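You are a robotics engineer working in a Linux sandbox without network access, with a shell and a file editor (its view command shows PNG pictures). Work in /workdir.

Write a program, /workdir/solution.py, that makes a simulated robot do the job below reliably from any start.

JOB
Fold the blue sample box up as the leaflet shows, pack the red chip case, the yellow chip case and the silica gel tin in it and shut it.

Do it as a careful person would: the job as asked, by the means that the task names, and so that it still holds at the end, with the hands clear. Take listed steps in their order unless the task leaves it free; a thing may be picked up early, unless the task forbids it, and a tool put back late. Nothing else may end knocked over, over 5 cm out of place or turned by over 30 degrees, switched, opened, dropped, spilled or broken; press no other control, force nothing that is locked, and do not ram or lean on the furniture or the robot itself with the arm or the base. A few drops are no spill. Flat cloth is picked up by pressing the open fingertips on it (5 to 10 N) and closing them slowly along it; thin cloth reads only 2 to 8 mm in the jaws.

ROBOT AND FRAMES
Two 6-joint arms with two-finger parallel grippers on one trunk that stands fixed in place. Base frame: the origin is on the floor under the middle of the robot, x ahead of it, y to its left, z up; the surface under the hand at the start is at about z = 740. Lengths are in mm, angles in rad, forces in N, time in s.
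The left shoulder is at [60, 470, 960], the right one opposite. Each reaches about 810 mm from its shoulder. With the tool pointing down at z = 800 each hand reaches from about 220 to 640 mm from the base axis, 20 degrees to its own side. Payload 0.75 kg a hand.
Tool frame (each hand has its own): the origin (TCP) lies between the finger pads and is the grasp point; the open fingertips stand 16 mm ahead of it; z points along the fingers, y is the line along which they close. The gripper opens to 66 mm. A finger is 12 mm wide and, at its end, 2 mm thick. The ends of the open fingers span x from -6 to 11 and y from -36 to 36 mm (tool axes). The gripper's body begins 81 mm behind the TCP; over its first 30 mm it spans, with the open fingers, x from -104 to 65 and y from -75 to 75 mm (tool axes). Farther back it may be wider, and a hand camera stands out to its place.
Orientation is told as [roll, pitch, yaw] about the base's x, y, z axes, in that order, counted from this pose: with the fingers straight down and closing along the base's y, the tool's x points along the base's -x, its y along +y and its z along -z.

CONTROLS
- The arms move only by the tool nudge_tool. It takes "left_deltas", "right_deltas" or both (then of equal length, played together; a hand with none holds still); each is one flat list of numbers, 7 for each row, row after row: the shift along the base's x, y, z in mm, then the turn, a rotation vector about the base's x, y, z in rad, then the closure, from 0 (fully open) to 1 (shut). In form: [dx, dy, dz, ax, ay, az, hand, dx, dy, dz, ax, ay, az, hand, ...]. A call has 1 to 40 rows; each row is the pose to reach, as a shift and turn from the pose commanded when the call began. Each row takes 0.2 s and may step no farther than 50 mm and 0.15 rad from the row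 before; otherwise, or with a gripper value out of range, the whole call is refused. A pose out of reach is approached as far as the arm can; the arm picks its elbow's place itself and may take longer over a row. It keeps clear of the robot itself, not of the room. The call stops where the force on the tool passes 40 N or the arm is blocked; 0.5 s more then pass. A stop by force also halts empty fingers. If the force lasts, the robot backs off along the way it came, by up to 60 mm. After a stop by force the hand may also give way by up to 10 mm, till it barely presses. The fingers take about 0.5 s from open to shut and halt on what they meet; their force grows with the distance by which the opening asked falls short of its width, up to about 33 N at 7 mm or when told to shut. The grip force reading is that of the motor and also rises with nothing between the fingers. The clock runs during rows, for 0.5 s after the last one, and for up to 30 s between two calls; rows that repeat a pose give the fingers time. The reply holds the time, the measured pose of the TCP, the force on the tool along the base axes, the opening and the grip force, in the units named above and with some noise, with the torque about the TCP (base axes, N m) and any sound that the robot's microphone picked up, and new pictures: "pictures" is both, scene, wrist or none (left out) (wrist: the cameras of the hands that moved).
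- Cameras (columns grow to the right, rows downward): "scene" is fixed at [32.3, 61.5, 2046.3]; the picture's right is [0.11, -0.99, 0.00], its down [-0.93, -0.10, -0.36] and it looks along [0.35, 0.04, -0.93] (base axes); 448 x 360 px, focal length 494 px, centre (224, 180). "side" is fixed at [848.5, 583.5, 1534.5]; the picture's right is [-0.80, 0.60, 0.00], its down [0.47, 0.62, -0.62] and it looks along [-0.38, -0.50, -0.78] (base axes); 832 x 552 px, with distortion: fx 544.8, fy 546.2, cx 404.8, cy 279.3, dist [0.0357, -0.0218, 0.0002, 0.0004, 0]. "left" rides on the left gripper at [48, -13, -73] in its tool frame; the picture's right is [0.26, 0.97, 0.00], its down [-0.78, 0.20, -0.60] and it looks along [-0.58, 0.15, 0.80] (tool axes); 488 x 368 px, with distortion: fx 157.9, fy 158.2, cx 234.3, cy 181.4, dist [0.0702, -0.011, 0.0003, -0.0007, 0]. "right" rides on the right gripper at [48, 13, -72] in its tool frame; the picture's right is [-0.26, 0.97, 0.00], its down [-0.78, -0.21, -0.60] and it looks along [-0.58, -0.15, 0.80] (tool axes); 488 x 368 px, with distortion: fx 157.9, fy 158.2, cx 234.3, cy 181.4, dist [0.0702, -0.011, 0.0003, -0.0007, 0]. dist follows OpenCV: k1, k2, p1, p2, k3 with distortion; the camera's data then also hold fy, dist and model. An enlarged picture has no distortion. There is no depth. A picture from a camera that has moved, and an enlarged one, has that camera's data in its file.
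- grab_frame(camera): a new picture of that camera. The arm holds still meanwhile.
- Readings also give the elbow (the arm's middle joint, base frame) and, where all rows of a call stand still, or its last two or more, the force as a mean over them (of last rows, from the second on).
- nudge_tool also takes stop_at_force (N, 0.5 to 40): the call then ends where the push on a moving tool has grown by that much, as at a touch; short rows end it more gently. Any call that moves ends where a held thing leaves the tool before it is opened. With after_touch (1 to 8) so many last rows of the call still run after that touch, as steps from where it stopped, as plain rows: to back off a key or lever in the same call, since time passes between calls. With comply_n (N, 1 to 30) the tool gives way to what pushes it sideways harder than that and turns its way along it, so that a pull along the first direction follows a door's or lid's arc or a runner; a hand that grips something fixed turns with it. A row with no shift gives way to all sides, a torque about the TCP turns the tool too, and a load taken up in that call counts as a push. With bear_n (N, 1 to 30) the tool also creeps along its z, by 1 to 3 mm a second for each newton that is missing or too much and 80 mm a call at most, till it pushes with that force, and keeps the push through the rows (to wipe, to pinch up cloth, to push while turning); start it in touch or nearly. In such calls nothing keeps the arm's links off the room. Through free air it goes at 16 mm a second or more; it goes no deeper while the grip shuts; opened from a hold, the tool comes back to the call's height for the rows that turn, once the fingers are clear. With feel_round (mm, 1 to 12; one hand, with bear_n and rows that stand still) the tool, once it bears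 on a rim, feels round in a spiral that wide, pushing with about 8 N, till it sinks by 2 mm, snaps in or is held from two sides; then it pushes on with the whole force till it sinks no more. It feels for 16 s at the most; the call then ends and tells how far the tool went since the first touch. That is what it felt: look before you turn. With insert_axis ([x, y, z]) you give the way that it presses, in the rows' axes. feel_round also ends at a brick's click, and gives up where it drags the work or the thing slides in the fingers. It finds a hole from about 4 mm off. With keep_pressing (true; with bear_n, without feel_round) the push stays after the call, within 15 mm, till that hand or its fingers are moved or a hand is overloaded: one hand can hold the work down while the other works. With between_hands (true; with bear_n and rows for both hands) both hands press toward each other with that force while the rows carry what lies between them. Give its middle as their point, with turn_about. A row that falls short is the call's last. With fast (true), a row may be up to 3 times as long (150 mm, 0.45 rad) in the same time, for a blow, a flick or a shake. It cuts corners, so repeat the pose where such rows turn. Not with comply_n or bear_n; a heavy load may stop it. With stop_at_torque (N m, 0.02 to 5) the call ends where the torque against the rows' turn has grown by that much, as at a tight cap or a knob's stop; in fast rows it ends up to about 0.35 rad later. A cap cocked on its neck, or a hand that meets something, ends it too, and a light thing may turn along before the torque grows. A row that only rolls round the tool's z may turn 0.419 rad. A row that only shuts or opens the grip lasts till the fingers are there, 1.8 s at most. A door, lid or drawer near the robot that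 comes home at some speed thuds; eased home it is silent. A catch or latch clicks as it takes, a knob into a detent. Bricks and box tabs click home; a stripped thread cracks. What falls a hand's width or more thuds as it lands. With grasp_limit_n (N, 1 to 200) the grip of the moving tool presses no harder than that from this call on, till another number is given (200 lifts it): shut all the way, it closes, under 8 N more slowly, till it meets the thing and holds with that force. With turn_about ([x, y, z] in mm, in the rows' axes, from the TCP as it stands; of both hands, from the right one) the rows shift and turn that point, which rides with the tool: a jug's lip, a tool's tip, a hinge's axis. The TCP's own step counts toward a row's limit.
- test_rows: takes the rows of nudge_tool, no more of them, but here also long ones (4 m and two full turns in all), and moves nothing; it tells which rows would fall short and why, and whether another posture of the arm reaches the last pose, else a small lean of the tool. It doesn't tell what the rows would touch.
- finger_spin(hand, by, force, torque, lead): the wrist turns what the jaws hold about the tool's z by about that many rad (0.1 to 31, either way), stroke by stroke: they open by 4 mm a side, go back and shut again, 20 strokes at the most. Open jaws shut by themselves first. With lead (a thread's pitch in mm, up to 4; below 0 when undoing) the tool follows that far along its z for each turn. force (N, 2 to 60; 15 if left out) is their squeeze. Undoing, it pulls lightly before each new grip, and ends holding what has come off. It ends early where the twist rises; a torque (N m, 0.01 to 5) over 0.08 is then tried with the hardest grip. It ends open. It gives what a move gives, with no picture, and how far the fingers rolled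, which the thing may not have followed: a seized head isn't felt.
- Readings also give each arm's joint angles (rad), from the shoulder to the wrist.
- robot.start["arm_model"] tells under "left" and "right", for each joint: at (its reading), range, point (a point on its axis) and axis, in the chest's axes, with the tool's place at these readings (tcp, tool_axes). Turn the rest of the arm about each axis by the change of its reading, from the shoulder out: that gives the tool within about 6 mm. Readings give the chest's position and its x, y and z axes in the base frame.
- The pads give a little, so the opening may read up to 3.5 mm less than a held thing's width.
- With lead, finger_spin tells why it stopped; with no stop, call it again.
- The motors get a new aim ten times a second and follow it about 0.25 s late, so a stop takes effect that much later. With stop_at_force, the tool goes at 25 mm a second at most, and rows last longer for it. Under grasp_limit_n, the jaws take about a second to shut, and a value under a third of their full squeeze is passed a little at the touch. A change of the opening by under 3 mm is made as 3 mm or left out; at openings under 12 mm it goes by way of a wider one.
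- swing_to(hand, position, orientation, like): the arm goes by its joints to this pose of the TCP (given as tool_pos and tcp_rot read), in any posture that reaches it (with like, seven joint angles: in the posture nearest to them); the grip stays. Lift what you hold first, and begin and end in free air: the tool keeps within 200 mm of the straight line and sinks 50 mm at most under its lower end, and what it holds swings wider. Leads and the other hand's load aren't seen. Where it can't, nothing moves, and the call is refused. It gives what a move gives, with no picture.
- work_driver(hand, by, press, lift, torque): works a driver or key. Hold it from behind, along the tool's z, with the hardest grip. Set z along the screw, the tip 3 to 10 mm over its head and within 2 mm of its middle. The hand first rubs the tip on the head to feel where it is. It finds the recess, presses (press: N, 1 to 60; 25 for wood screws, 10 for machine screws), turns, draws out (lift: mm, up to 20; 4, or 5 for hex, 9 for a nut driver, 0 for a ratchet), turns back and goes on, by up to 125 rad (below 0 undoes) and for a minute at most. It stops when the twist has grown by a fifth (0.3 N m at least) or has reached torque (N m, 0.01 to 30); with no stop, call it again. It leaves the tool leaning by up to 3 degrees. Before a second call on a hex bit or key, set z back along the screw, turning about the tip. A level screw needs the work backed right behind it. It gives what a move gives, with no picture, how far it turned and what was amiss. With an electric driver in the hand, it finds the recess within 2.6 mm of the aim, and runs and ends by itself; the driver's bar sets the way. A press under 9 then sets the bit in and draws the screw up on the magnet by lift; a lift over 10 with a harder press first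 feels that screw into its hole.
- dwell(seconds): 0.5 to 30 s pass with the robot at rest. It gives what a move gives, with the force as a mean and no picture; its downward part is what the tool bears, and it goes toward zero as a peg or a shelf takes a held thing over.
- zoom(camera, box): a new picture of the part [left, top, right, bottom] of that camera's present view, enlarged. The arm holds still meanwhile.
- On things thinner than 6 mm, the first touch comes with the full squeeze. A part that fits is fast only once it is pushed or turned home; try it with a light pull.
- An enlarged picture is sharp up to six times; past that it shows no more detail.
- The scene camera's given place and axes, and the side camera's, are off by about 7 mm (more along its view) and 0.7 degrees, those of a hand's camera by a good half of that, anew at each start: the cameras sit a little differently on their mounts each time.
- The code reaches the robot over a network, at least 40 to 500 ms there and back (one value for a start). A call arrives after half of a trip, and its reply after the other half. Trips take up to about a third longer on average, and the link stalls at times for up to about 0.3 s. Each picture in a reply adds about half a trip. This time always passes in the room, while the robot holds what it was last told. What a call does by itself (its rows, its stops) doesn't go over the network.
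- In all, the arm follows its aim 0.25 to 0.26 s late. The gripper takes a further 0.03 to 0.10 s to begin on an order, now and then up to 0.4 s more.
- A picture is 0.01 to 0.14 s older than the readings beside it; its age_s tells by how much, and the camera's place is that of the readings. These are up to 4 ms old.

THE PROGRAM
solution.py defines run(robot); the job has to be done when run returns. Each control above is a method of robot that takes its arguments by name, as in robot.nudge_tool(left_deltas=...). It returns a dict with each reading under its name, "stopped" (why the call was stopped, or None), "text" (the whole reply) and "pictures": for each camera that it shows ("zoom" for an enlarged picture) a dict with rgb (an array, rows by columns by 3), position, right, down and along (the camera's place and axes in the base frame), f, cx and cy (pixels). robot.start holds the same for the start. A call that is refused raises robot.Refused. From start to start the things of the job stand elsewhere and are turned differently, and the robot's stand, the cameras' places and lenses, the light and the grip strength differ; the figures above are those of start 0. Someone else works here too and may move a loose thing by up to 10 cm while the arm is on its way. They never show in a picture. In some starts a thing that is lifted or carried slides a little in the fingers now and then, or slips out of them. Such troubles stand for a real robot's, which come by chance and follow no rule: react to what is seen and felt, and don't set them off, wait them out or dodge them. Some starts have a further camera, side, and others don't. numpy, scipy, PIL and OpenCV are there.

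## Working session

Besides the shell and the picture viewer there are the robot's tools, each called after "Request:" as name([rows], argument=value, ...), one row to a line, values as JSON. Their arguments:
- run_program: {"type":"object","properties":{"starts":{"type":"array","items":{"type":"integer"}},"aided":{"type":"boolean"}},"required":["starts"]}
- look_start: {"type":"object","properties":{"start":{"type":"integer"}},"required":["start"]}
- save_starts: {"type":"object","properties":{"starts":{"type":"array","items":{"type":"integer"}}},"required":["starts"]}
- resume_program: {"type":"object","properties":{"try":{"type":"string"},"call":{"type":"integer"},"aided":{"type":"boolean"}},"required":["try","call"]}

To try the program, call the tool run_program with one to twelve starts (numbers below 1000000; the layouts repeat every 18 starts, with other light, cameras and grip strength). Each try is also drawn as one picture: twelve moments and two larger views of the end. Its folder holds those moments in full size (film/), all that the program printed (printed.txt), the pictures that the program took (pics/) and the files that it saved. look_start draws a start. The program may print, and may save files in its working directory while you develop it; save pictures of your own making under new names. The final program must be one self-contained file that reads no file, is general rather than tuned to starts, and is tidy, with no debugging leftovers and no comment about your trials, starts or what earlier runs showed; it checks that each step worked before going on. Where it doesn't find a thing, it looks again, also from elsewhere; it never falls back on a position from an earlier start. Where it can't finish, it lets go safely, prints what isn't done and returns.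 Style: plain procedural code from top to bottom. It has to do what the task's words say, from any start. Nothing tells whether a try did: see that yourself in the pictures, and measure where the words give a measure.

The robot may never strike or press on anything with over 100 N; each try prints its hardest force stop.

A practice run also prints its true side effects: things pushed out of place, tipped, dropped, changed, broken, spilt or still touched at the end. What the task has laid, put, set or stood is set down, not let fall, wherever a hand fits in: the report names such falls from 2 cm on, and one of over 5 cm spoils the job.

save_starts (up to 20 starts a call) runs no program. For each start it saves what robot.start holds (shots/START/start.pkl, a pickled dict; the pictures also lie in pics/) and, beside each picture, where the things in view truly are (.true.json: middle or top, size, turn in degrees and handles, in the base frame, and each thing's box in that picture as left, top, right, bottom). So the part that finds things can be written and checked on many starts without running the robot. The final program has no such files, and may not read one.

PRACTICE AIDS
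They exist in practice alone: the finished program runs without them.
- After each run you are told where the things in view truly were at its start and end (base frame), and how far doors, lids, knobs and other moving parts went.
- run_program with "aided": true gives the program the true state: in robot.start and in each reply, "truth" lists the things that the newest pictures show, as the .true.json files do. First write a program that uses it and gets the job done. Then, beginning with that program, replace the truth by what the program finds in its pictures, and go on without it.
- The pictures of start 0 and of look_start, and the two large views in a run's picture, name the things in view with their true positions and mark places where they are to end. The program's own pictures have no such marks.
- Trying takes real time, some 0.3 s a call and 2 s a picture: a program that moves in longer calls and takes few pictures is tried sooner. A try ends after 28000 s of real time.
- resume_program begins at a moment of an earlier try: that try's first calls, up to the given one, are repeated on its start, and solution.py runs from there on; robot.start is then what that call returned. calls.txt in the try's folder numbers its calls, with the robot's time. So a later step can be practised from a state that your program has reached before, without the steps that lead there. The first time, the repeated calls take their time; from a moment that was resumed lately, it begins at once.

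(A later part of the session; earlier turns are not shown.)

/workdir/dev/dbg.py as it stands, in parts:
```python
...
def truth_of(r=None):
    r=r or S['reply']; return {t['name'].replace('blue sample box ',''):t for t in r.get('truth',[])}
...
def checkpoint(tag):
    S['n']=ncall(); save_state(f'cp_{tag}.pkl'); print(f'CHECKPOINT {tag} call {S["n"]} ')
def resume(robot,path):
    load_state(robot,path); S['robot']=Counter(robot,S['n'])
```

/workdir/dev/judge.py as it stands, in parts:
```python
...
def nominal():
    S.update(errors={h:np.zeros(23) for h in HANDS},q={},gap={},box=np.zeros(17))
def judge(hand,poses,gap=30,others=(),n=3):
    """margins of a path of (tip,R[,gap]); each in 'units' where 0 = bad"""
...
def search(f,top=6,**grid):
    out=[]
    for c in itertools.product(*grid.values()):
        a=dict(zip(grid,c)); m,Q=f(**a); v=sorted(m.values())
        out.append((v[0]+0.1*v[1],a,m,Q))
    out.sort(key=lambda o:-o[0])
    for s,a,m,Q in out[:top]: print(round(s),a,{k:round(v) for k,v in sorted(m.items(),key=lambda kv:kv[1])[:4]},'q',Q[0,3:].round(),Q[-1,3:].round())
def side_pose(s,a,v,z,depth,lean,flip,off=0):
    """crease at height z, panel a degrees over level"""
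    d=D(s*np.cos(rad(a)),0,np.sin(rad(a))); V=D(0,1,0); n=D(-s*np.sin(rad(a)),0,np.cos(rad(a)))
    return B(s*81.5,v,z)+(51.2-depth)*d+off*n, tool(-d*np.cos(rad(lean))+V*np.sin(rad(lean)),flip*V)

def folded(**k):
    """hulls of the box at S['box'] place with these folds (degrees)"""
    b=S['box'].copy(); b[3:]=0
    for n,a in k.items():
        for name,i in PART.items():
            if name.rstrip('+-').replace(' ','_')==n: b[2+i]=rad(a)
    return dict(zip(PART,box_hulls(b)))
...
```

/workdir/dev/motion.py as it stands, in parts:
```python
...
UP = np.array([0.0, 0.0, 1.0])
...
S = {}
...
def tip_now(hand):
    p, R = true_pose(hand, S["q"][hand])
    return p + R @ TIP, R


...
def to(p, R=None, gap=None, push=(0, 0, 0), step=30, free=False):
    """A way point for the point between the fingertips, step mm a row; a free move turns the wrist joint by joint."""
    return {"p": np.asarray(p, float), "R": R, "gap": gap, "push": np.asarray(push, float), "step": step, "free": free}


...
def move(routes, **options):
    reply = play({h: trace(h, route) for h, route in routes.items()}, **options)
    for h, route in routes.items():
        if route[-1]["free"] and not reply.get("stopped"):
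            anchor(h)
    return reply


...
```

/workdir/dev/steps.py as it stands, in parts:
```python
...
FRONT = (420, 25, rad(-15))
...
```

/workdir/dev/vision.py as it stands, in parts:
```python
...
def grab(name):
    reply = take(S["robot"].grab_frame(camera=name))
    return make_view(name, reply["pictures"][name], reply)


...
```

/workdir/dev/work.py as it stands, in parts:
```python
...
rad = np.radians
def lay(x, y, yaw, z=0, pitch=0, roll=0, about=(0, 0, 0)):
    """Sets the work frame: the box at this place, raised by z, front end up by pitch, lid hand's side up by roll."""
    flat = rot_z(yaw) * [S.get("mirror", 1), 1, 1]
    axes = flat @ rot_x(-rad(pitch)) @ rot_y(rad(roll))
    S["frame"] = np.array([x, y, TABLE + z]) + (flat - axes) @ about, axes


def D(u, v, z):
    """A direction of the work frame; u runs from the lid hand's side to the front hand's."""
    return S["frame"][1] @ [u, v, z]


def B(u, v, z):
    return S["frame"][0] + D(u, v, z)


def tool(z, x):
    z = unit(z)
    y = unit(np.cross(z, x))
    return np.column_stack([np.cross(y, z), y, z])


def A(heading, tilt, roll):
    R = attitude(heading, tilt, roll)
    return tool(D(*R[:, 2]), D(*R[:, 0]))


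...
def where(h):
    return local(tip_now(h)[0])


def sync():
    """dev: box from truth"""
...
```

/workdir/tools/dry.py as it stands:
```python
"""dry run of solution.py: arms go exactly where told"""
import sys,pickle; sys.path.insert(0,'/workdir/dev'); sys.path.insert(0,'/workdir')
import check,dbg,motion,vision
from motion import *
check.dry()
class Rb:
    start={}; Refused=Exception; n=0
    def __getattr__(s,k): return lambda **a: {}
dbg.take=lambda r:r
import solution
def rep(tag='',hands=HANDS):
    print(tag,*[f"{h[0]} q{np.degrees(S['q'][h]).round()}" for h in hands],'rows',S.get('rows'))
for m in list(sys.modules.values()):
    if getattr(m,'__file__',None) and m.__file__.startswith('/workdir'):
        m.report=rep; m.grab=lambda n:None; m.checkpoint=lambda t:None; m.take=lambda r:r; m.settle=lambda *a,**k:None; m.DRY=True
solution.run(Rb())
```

Request:
resume_program(try="032_start0", call=91, aided=true)

```text
start 0: the program ran to its end; ended at 318 s after 28 calls; force stops 1, the hardest at 40 N; side effects: flat box is still touched; flat box inner is still touched; picture: runs/039_start0/film.png
truly, at the start (base frame, mm): blue sample box middle [434.0, 20.0, 741.0], turned -3.0 degrees; red chip case middle [616.0, -199.0, 749.0], turned -67.0 degrees; blue sample box inside top [434.0, 22.0, 743.0], turned -3.0 degrees; yellow chip case middle [430.0, -234.0, 749.0], turned 151.0 degrees; silica gel tin middle [633.0, 447.0, 748.0], turned -105.0 degrees; blue sample box left front ear middle [322.0, -87.0, 741.0], turned to -0.0 degrees (shut 90.0, open 0.0); blue sample box left lid wing middle [347.0, 247.0, 741.0], turned to 0.0 degrees (shut 90.0, open 0.0); blue sample box wall top middle [428.0, -121.0, 741.0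], turned to -0.0 degrees (shut 90.0, open 0.0); blue sample box inner wall middle [426.0, -149.0, 741.0], turned to -0.0 degrees (shut 90.0, open 0.0); blue sample box front wall middle [429.0, -92.0, 741.0], turned to -0.0 degrees (shut 90.0, open 0.0); blue sample box left back ear middle [332.0, 137.0, 741.0], turned to 0.0 degrees (shut 90.0, open 0.0); blue sample box lid middle [443.0, 239.0, 741.0], turned to 0.0 degrees (shut 90.0, open 0.0); blue sample box back wall middle [439.0, 132.0, 741.0], turned to -0.0 degrees (shut 90.0, open 0.0); blue sample box left side middle [327.0, 25.0, 741.0], turned to -0.0 degrees (shut 90.0, open 0.0); blue sample box lid flap middle [448.0, 342.0, 741.0], turned to 0.0 degrees (shut 90.0, open 0.0); blue sample box right lid wing middle [540.0, 238.0, 741.0], turned to 0.0 degrees (shut 90.0, open 0.0)
truly, at the end (base frame, mm): blue sample box middle [437.0, 45.0, 741.0], turned -11.0 degrees; red chip case middle [616.0, -199.0, 749.0], turned -67.0 degrees; blue sample box inside top [437.0, 47.0, 743.0], turned -11.0 degrees; yellow chip case middle [430.0, -234.0, 749.0], turned 151.0 degrees; silica gel tin middle [633.0, 447.0, 748.0], turned -105.0 degrees; blue sample box inner wall middle [421.0, -36.0, 824.0], turned to 1.5 degrees (shut 90.0, open 0.0); blue sample box wall top middle [421.0, -38.0, 796.0], turned to 2.0 degrees (shut 90.0, open 0.0); blue sample box left side middle [348.0, 62.0, 765.0], turned to 68.7 degrees (shut 90.0, open 0.0); blue sample box front wall middle [421.0, -39.0, 767.0], turned to 91.6 degrees (shut 90.0, open 0.0); blue sample box right front ear middle [485.0, -47.0, 776.0], turned to 93.3 degrees (shut 90.0, open 0.0); blue sample box left back ear middle [390.0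, 146.0, 775.0], turned to 75.8 degrees (shut 90.0, open 0.0); blue sample box back wall middle [458.0, 155.0, 741.0], turned to -0.0 degrees (shut 90.0, open 0.0); blue sample box left front ear middle [359.0, -23.0, 776.0], turned to 93.5 degrees (shut 90.0, open 0.0); blue sample box right side middle [527.0, 28.0, 765.0], turned to 67.4 degrees (shut 90.0, open 0.0); blue sample box right back ear middle [547.0, 138.0, 765.0], turned to 1.0 degrees (shut 90.0, open 0.0); blue sample box lid middle [478.0, 261.0, 741.0], turned to -0.0 degrees (shut 90.0, open 0.0)
truly, parts that move: blue sample box left front ear turns from 90 (shut) to 0 (open) degrees: -0 at the start, -0 to 159 on the way, 93.5 at the end; blue sample box left lid wing turns from 90 (shut) to 0 (open) degrees: 0 at the start, 0 to 0.2 on the way, 0.2 at the end; blue sample box wall top turns from 90 (shut) to 0 (open) degrees: -0 at the start, -3 to 4.8 on the way, 2 at the end; blue sample box inner wall turns from 90 (shut) to 0 (open) degrees: -0 at the start, -2.6 to 3.9 on the way, 1.5 at the end; blue sample box front wall turns from 90 (shut) to 0 (open) degrees: -0 at the start, -0 to 122.3 on the way, 91.6 at the end; blue sample box left back ear turns from 90 (shut) to 0 (open) degrees: 0 at the start, 0 to 76.4 on the way, 75.8 at the end; blue sample box lid turns from 90 (shut) to 0 (open) degrees: 0 at the start, -0.1 to 0 on the way, -0 at the end; blue sample box back wall turns from 90 (shut) to 0 (open) degrees: -0 at the start, -0 to -0 on the way, -0 at the end
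under t=274 | l [-26,24,5] e[-2,0,1] 0d F[-3,4,22] g35.6 | r [26,-210,9] e[-2,-2,0] 0d F[-1,-1,-2] g0.0 | [420,22,741]-16.0 fwall=20 lbear=76 lfear=83 lside=90 rfear=74 rside=81
up t=282 | l [-25,25,5] e[-1,1,1] 0d F[-2,2,20] g35.9 | r [28,-101,67] e[0,2,3] 1d F[2,1,0] g35.4 | [422,23,741]-15.0 fwall=87 iwall=4 lbear=76 lfear=89 lside=85 rfear=89 rside=78 wtop=5
topped t=286 | l [-25,26,5] e[-1,2,1] 0d F[-1,1,19] g35.9 | r [22,-87,51] e[-6,0,3] 1d F[-3,-1,18] g35.9 | [422,23,741]-15.0 fwall=105 lbear=76 lfear=147 lside=69 rfear=148 rside=69 wtop=4
STOPPED stopped in row 15 (right hand): the force on the tool passed its limit at 40 N (the readings are from after the stop); the commanded pose is now the measured one
down t=290 | l [-20,33,5] e[4,9,1] 1d F[-1,1,3] g35.9 | r [33,-78,47] e[5,3,37] 4d F[1,0,6] g65.3 | [431,30,741]-12.0 fwall=122 lbear=76 lfear=159 lside=47 rfear=159 rside=47 wtop=3
squeezed t=294 | l [-20,32,6] e[4,8,2] 0d F[0,-1,0] g36.2 | r [30,-56,50] e[2,26,40] 6d F[1,7,24] g0.0 | [427,23,741]-11.0 fwall=118 lbear=76 lfear=148 lside=48 rfear=148 rside=48 wtop=-3
shut [117.9, -3.0, 1.4] [ 17.3 -60.   50.1] [2.8, 6.5, 23.5] 0.0 25.6
CHECKPOINT squeezed call 105 
open [122.3, 0.9, 1.3] [ 20.2 -64.4  42. ] [-4.6, -0.5, 15.4] 18.6 2.4
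lim 8 [97.3, 0.9, 1.1] [ 27.9 -84.5  19.2] [-0.8, -1.4, 0.6] 0.3 0.2
slid [100.9, 0.8, -2.6] [ 28.  -81.2  11.9] [1.3, -0.2, 16.0] 0.0 0.1
open [96.7, 1.8, 0.4] [ 28.4 -85.7  14.8] [1.7, 2.0, -0.9] 18.1 0.0
lim 14 [89.5, 1.7, 0.5] [ 27.3 -84.8  16.3] [0.7, 0.2, -0.1] 0.0 23.6
slid [93.1, -0.5, -1.6] [ 27.9 -81.6  14.3] [-1.9, -2.2, 24.4] 0.0 23.4
off [91.6, 2.0, 1.5] [ 26.8 -84.3  70.3] [2.3, 0.8, -1.0] 39.4 0.0
CHECKPOINT front call 119
```

```bash
cd /workdir
cat > solution.py <<'E'
import sys,pickle,time; sys.path.insert(0,'/workdir/dev')
from steps import *
def fine(tag):
    if globals().get('DRY'): return
    grab('scene'); T=truth_of(); r=S['readings']
    print(tag,[T.get(n,{}).get('now') for n in('front wall','wall top','inner wall')],where(F).round(1),r['right_ft_force'],S['gap'][F],r['right_grip_force'])
def run(robot):
    resume(robot,'/workdir/runs/034_start0/cp_down.pkl')
    sync()
    move({F:[to(B(0,-78,8),gap=34,step=6),to(B(0,-83,8),gap=0,step=4)]},rest=4); fine('shut')
    move({L:[to(tip_now(L)[0],step=4),to(B(-10,28,40),step=10),to(B(-28,26,4),step=10),to(B(-28,26,4),push=-20*UP)]})
    sync(); fine('shut'); checkpoint('squeezed')
    P=lambda z:B(0,-83.3,z)
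    for lim in (8,14):
        move({F:[to(P(10),gap=16),to(P(20),step=5)]},rest=2); fine('open')
        move({F:[to(P(20),gap=0)]},rest=5,grasp_limit_n=lim); fine(f'lim {lim}')
        move({F:[to(P(18),push=-10*UP,step=1),to(P(12),push=-min(2*lim,22)*UP,step=1)]},rest=2); fine('slid')
    move({F:[to(P(14),gap=40),to(P(75),step=15)]}); fine('off')
    checkpoint('front')
E
python tools/dry.py | grep -v rows
```

```text
(no output)
```

Request:
resume_program(try="034_start0", call=113, aided=true)

```text
start 0: the program ran to its end; ended at 335 s after 20 calls; force stops 0; side effects: flat box is still touched; picture: runs/040_start0/film.png
truly, at the start (base frame, mm): blue sample box middle [434.0, 20.0, 741.0], turned -3.0 degrees; red chip case middle [616.0, -199.0, 749.0], turned -67.0 degrees; blue sample box inside top [434.0, 22.0, 743.0], turned -3.0 degrees; yellow chip case middle [430.0, -234.0, 749.0], turned 151.0 degrees; silica gel tin middle [633.0, 447.0, 748.0], turned -105.0 degrees; blue sample box left front ear middle [322.0, -87.0, 741.0], turned to -0.0 degrees (shut 90.0, open 0.0); blue sample box left lid wing middle [347.0, 247.0, 741.0], turned to 0.0 degrees (shut 90.0, open 0.0); blue sample box wall top middle [428.0, -121.0, 741.0], turned to -0.0 degrees (shut 90.0, open 0.0); blue sample box inner wall middle [426.0, -149.0, 741.0], turned to -0.0 degrees (shut 90.0, open 0.0); blue sample box front wall middle [429.0, -92.0, 741.0], turned to -0.0 degrees (shut 90.0, open 0.0); blue sample box left back ear middle [332.0, 137.0, 741.0], turned to 0.0 degrees (shut 90.0, open 0.0); blue sample box lid middle [443.0, 239.0, 741.0], turned to 0.0 degrees (shut 90.0, open 0.0); blue sample box back wall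 middle [439.0, 132.0, 741.0], turned to -0.0 degrees (shut 90.0, open 0.0); blue sample box left side middle [327.0, 25.0, 741.0], turned to -0.0 degrees (shut 90.0, open 0.0); blue sample box lid flap middle [448.0, 342.0, 741.0], turned to 0.0 degrees (shut 90.0, open 0.0); blue sample box right lid wing middle [540.0, 238.0, 741.0], turned to 0.0 degrees (shut 90.0, open 0.0)
truly, at the end (base frame, mm): blue sample box middle [419.0, 18.0, 741.0], turned -16.0 degrees; red chip case middle [616.0, -199.0, 749.0], turned -67.0 degrees; blue sample box inside top [420.0, 19.0, 743.0], turned -16.0 degrees; yellow chip case middle [430.0, -234.0, 749.0], turned 151.0 degrees; silica gel tin middle [633.0, 447.0, 748.0], turned -105.0 degrees; blue sample box wall top middle [396.0, -63.0, 793.0], turned to 82.1 degrees (shut 90.0, open 0.0); blue sample box left back ear middle [393.0, 119.0, 767.0], turned to 76.3 degrees (shut 90.0, open 0.0); blue sample box left side middle [341.0, 40.0, 767.0], turned to 89.7 degrees (shut 90.0, open 0.0); blue sample box inner wall middle [397.0, -59.0, 768.0], turned to 97.0 degrees (shut 90.0, open 0.0); blue sample box front wall middle [395.0, -66.0, 767.0], turned to 89.5 degrees (shut 90.0, open 0.0); blue sample box back wall middle [451.0, 125.0, 742.0], turned to 0.0 degrees (shut 90.0, open 0.0); blue sample box right side middle [498.0, -5.0, 767.0], turned to 89.9 degrees (shut 90.0, open 0.0); blue sample box right back ear middle [528.0, 102.0, 767.0], turned to 1.0 degrees (shut 90.0, open 0.0); blue sample box lid middle [480.0, 228.0, 742.0], turned to -0.0 degrees (shut 90.0, open 0.0); blue sample box left lid wing middle [388.0, 258.0, 742.0], turned to 0.2 degrees (shut 90.0, open 0.0); blue sample box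 right lid wing middle [574.0, 204.0, 742.0], turned to 0.5 degrees (shut 90.0, open 0.0)
truly, parts that move: blue sample box left front ear turns from 90 (shut) to 0 (open) degrees: -0 at the start, -0 to -0 on the way, -0 at the end; blue sample box left lid wing turns from 90 (shut) to 0 (open) degrees: 0 at the start, 0 to 0.2 on the way, 0.2 at the end; blue sample box wall top turns from 90 (shut) to 0 (open) degrees: -0 at the start, -0 to 97.6 on the way, 82.1 at the end; blue sample box inner wall turns from 90 (shut) to 0 (open) degrees: -0 at the start, -0 to 109.6 on the way, 97 at the end; blue sample box front wall turns from 90 (shut) to 0 (open) degrees: -0 at the start, -0 to 90.3 on the way, 89.5 at the end; blue sample box left back ear turns from 90 (shut) to 0 (open) degrees: 0 at the start, 0 to 76.4 on the way, 76.3 at the end; blue sample box lid turns from 90 (shut) to 0 (open) degrees: 0 at the start, 0 to 0 on the way, -0 at the end; blue sample box back wall turns from 90 (shut) to 0 (open) degrees: -0 at the start, -0 to -0 on the way, 0 at the end
shut [89.9, 71.1, 109.1] [ -3.7 -82.3   9.3] [-1.0, 0.0, 0.6] 8.4 16.8
shut [89.9, 71.4, 108.7] [ -4.3 -79.9   9.4] [-0.1, -0.2, 0.7] 8.4 16.9
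CHECKPOINT squeezed call 119 
open [89.8, 69.6, 108.7] [ -0.3 -81.4  23.2] [0.1, -0.3, -0.5] 15.4 0.0
lim 8 [90.0, 70.4, 109.6] [ -1.1 -79.7  20.5] [6.5, 7.7, 0.7] 9.2 15.0
   TEXT ['heard: click, click'] {'heard': 'click, click'}
slid [89.6, 80.4, 100.0] [ -1.4 -80.   16.8] [0.4, 2.6, 14.1] 8.9 13.6
open [89.5, 81.0, 98.1] [ -1.6 -83.   21.5] [-1.7, 1.2, -1.4] 16.7 0.1
lim 14 [89.6, 81.4, 99.1] [ -1.7 -80.6  21.6] [5.0, 5.9, 1.4] 8.9 17.1
slid [89.6, 81.4, 99.0] [ -1.6 -80.3  18. ] [2.1, 4.6, 20.8] 9.2 17.4
off [89.5, 82.1, 97.0] [ -1.7 -85.1  78. ] [-3.7, -2.9, -1.2] 40.0 0.0
CHECKPOINT front call 133
```

```bash
cd /workdir
python - <<'E'
s=open('dev/judge.py').read()
s=s.replace('''def side_pose(s,a,v,z,depth,lean,flip,off=0):''','''def flap_pose(a,u,z,depth,lean,flip,off=0):
    d=D(0,np.cos(rad(a)),np.sin(rad(a))); U=D(1,0,0); n=D(0,-np.sin(rad(a)),np.cos(rad(a)))
    return B(u,300.4,z)+(41.6-depth)*d+off*n, tool(-d*np.cos(rad(lean))+U*np.sin(rad(lean)),flip*U)
def wing_pose(s,a,v,z,depth,lean,flip,off=0):
    p,R=side_pose(s,a,v,z,depth+8.1,lean,flip,off); return p-D(4.5*s,0,0),R
def side_pose(s,a,v,z,depth,lean,flip,off=0):''')
open('dev/judge.py','w').write(s)
E
cat > /tmp/s2.py <<'E'
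import sys; sys.path.insert(0,'/workdir/dev')
from steps import *
nominal()
print('flap')
def f(lean,flip):
    lay(*FRONT,0,-17,0,(0,-88,0)); P=[flap_pose(0,0,-12,d,lean,flip) for d in(-30,24)]
    lay(*FRONT); P+=[flap_pose(a,0,z,24,lean,flip) for a,z in((30,50),(45,25),(60,8),(75,3),(100,3))]
    return judge(L,P,30)
search(f,3,lean=(0,15,30,45),flip=(1,-1))
for LID in ((318,-55,-52),(305,-45,-60),(295,-30,-70),(290,0,-90),(330,-80,-45)):
    box=(LID[0],LID[1],rad(LID[2])); S['box'][:3]=box; lay(*box)
    pts=np.vstack(list(folded(side=90,front=90,top=90,inner=90,front_ear=90,back_ear=90,flap=50).values()))
    print('LID',LID,pts[:,0].min().round(),pts[:,0].max().round())
    for h,s in ((L,-1),(F,1)):
        def f(lean,flip,v):
            lay(*box,0,-15,0,(0,-88,0)); P=[wing_pose(s,15,v,-5 if s<0 else -20,d,lean,flip) for d in(-30,22)]
            lay(*box); P+=[wing_pose(s,a,v,z,22,lean,flip) for a,z in((30,45),(50,25),(70,4),(95,3))]
            return judge(h,P,30)
        search(f,1,lean=(-45,-30,-15,0,15,30,45),flip=(1,-1),v=(215,250))
        def f(heading,roll,tilt):
            lay(*box); R=A((0 if s<0 else 180)+heading,tilt,roll)
            return judge(h,[(B(s*u,230,z),R) for u,z in((135,60),(125,18),(77,37),(43,10))],0)
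        search(f,1,heading=(-45,-30,0,30,45),roll=(90,-90,0),tilt=(30,45))
E
python /tmp/s2.py
```

```text
flap
37 {'lean': 0, 'flip': -1} {'sh': 32, 'table': 42, 'q5': 44, 'reach': 56} q [ 61. 100. -42.] [-12.  55.  17.]
32 {'lean': 15, 'flip': -1} {'sing': 28, 'table': 38, 'sh': 48, 'elbow': 66} q [ 70.  87. -50.] [-23.  33.  27.]
-3 {'lean': 30, 'flip': -1} {'sing': -6, 'table': 31, 'elbow': 53, 'sh': 57} q [ 83.  77. -61.] [-68.  15.  73.]
LID (318, -55, -52) 199.0 613.0
33 {'lean': -15, 'flip': -1, 'v': 250} {'sh': 30, 'sing': 34, 'table': 34, 'reach': 35} q [129.  62. -88.] [13. 76. 66.]
49 {'heading': -45, 'roll': 0, 'tilt': 30} {'sh': 44, 'sing': 46, 'table': 49, 'roll': 65} q [  43.   44. -103.] [ 40.  46. -94.]
-11 {'lean': 45, 'flip': -1, 'v': 250} {'sh': -12, 'sing': 12, 'reach': 19, 'roll': 57} q [110.  62. -59.] [-28.  24.  30.]
0 {'heading': -45, 'roll': -90, 'tilt': 45} {'sh': -1, 'roll': 5, 'reach': 9, 'table': 26} q [  45.   52. -164.] [  46.   42. -161.]
LID (305, -45, -60) 188.0 618.0
28 {'lean': -15, 'flip': -1, 'v': 215} {'sh': 25, 'reach': 27, 'table': 34, 'sing': 39} q [121.  62. -85.] [12. 80. 63.]
46 {'heading': -30, 'roll': -90, 'tilt': 30} {'sh': 42, 'sing': 42, 'table': 57, 'elbow': 68} q [43. 42. -7.] [39. 43.  4.]
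-4 {'lean': 30, 'flip': -1, 'v': 215} {'table': -4, 'sh': 4, 'reach': 24, 'sing': 30} q [102.  69. -63.] [-20.  43.  30.]
14 {'heading': -45, 'roll': 0, 'tilt': 45} {'sh': 12, 'table': 24, 'reach': 28, 'sing': 33} q [ 50.  40. -77.] [ 49.  32. -71.]
LID (295, -30, -70) 185.0 623.0
26 {'lean': 0, 'flip': -1, 'v': 215} {'sing': 24, 'sh': 26, 'reach': 26, 'table': 28} q [128.  64. -92.] [-2. 74. 62.]
34 {'heading': -30, 'roll': 0, 'tilt': 30} {'sh': 30, 'reach': 45, 'table': 49, 'sing': 57} q [ 38.  52. -99.] [ 36.  53. -89.]
5 {'lean': 30, 'flip': -1, 'v': 250} {'table': 5, 'sh': 7, 'reach': 12, 'sing': 25} q [112.  64. -70.] [-23.  51.  37.]
19 {'heading': -45, 'roll': 90, 'tilt': 45} {'sing': 17, 'sh': 23, 'table': 26, 'reach': 47} q [59. 28.  8.] [55. 21. 18.]
LID (290, 0, -90) 203.0 617.0
21 {'lean': 15, 'flip': -1, 'v': 215} {'table': 19, 'sh': 20, 'sing': 21, 'reach': 22} q [119.  65. -85.] [-16.  65.  52.]
29 {'heading': 30, 'roll': 0, 'tilt': 30} {'sing': 25, 'sh': 32, 'reach': 49, 'table': 49} q [ 28.  31. -50.] [ 20.  31. -35.]
7 {'lean': 15, 'flip': -1, 'v': 215} {'table': 5, 'sh': 20, 'sing': 21, 'reach': 22} q [120.  65. -86.] [-16.  65.  52.]
29 {'heading': -30, 'roll': 0, 'tilt': 30} {'sing': 25, 'sh': 32, 'reach': 49, 'table': 49} q [ 28.  31. -50.] [ 20.  31. -35.]
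LID (330, -80, -45) 210.0 610.0
29 {'lean': -30, 'flip': -1, 'v': 215} {'table': 26, 'sh': 31, 'elbow': 35, 'reach': 43} q [127.  60. -83.] [29. 75. 66.]
41 {'heading': -45, 'roll': -90, 'tilt': 30} {'sing': 36, 'sh': 48, 'table': 57, 'elbow': 60} q [46. 37. -8.] [42. 40.  1.]
-14 {'lean': 45, 'flip': -1, 'v': 215} {'sh': -15, 'sing': 3, 'reach': 18, 'roll': 63} q [104.  70. -56.] [-24.  13.  22.]
-23 {'heading': -45, 'roll': 0, 'tilt': 45} {'sh': -22, 'reach': -6, 'sing': 63, 'roll': 99} q [ 42.  66. -71.] [ 44.  52. -72.]
```

```bash
cd /workdir; ls; ls dev tools; wc -l dev/*.py tools/*.py; ls runs | tail -20
```

```text
dev
pics
runs
shots
solution.py
start0
tools
view
dev:
__pycache__
base.py
check.py
dbg.py
judge.py
model.py
motion.py
setup_.py
steps.py
vision.py
work.py

tools:
calfit.py
dry.py
geom.py
kinfit.py
kinfit2.py
last.sh
mosaic.py
servo.py
servo2.py
stand.py
starts.py
stiff.py
tile.py
   59 dev/base.py
   48 dev/check.py
   46 dev/dbg.py
   56 dev/judge.py
   15 dev/model.py
  329 dev/motion.py
   32 dev/setup_.py
  124 dev/steps.py
  315 dev/vision.py
   60 dev/work.py
   47 tools/calfit.py
   16 tools/dry.py
   19 tools/geom.py
   41 tools/kinfit.py
   26 tools/kinfit2.py
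   23 tools/mosaic.py
   16 tools/servo.py
   22 tools/servo2.py
   14 tools/stand.py
   11 tools/starts.py
   17 tools/stiff.py
    9 tools/tile.py
 1345 total
021_start0
022_start0
023_start0
024_start0
025_start0
026_start0
027_start0
028_start0
029_start0
030_start0
031_start0
032_start0
033_start0
034_start0
035_start0
036_start0
037_start0
038_start0
039_start0
040_start0
```

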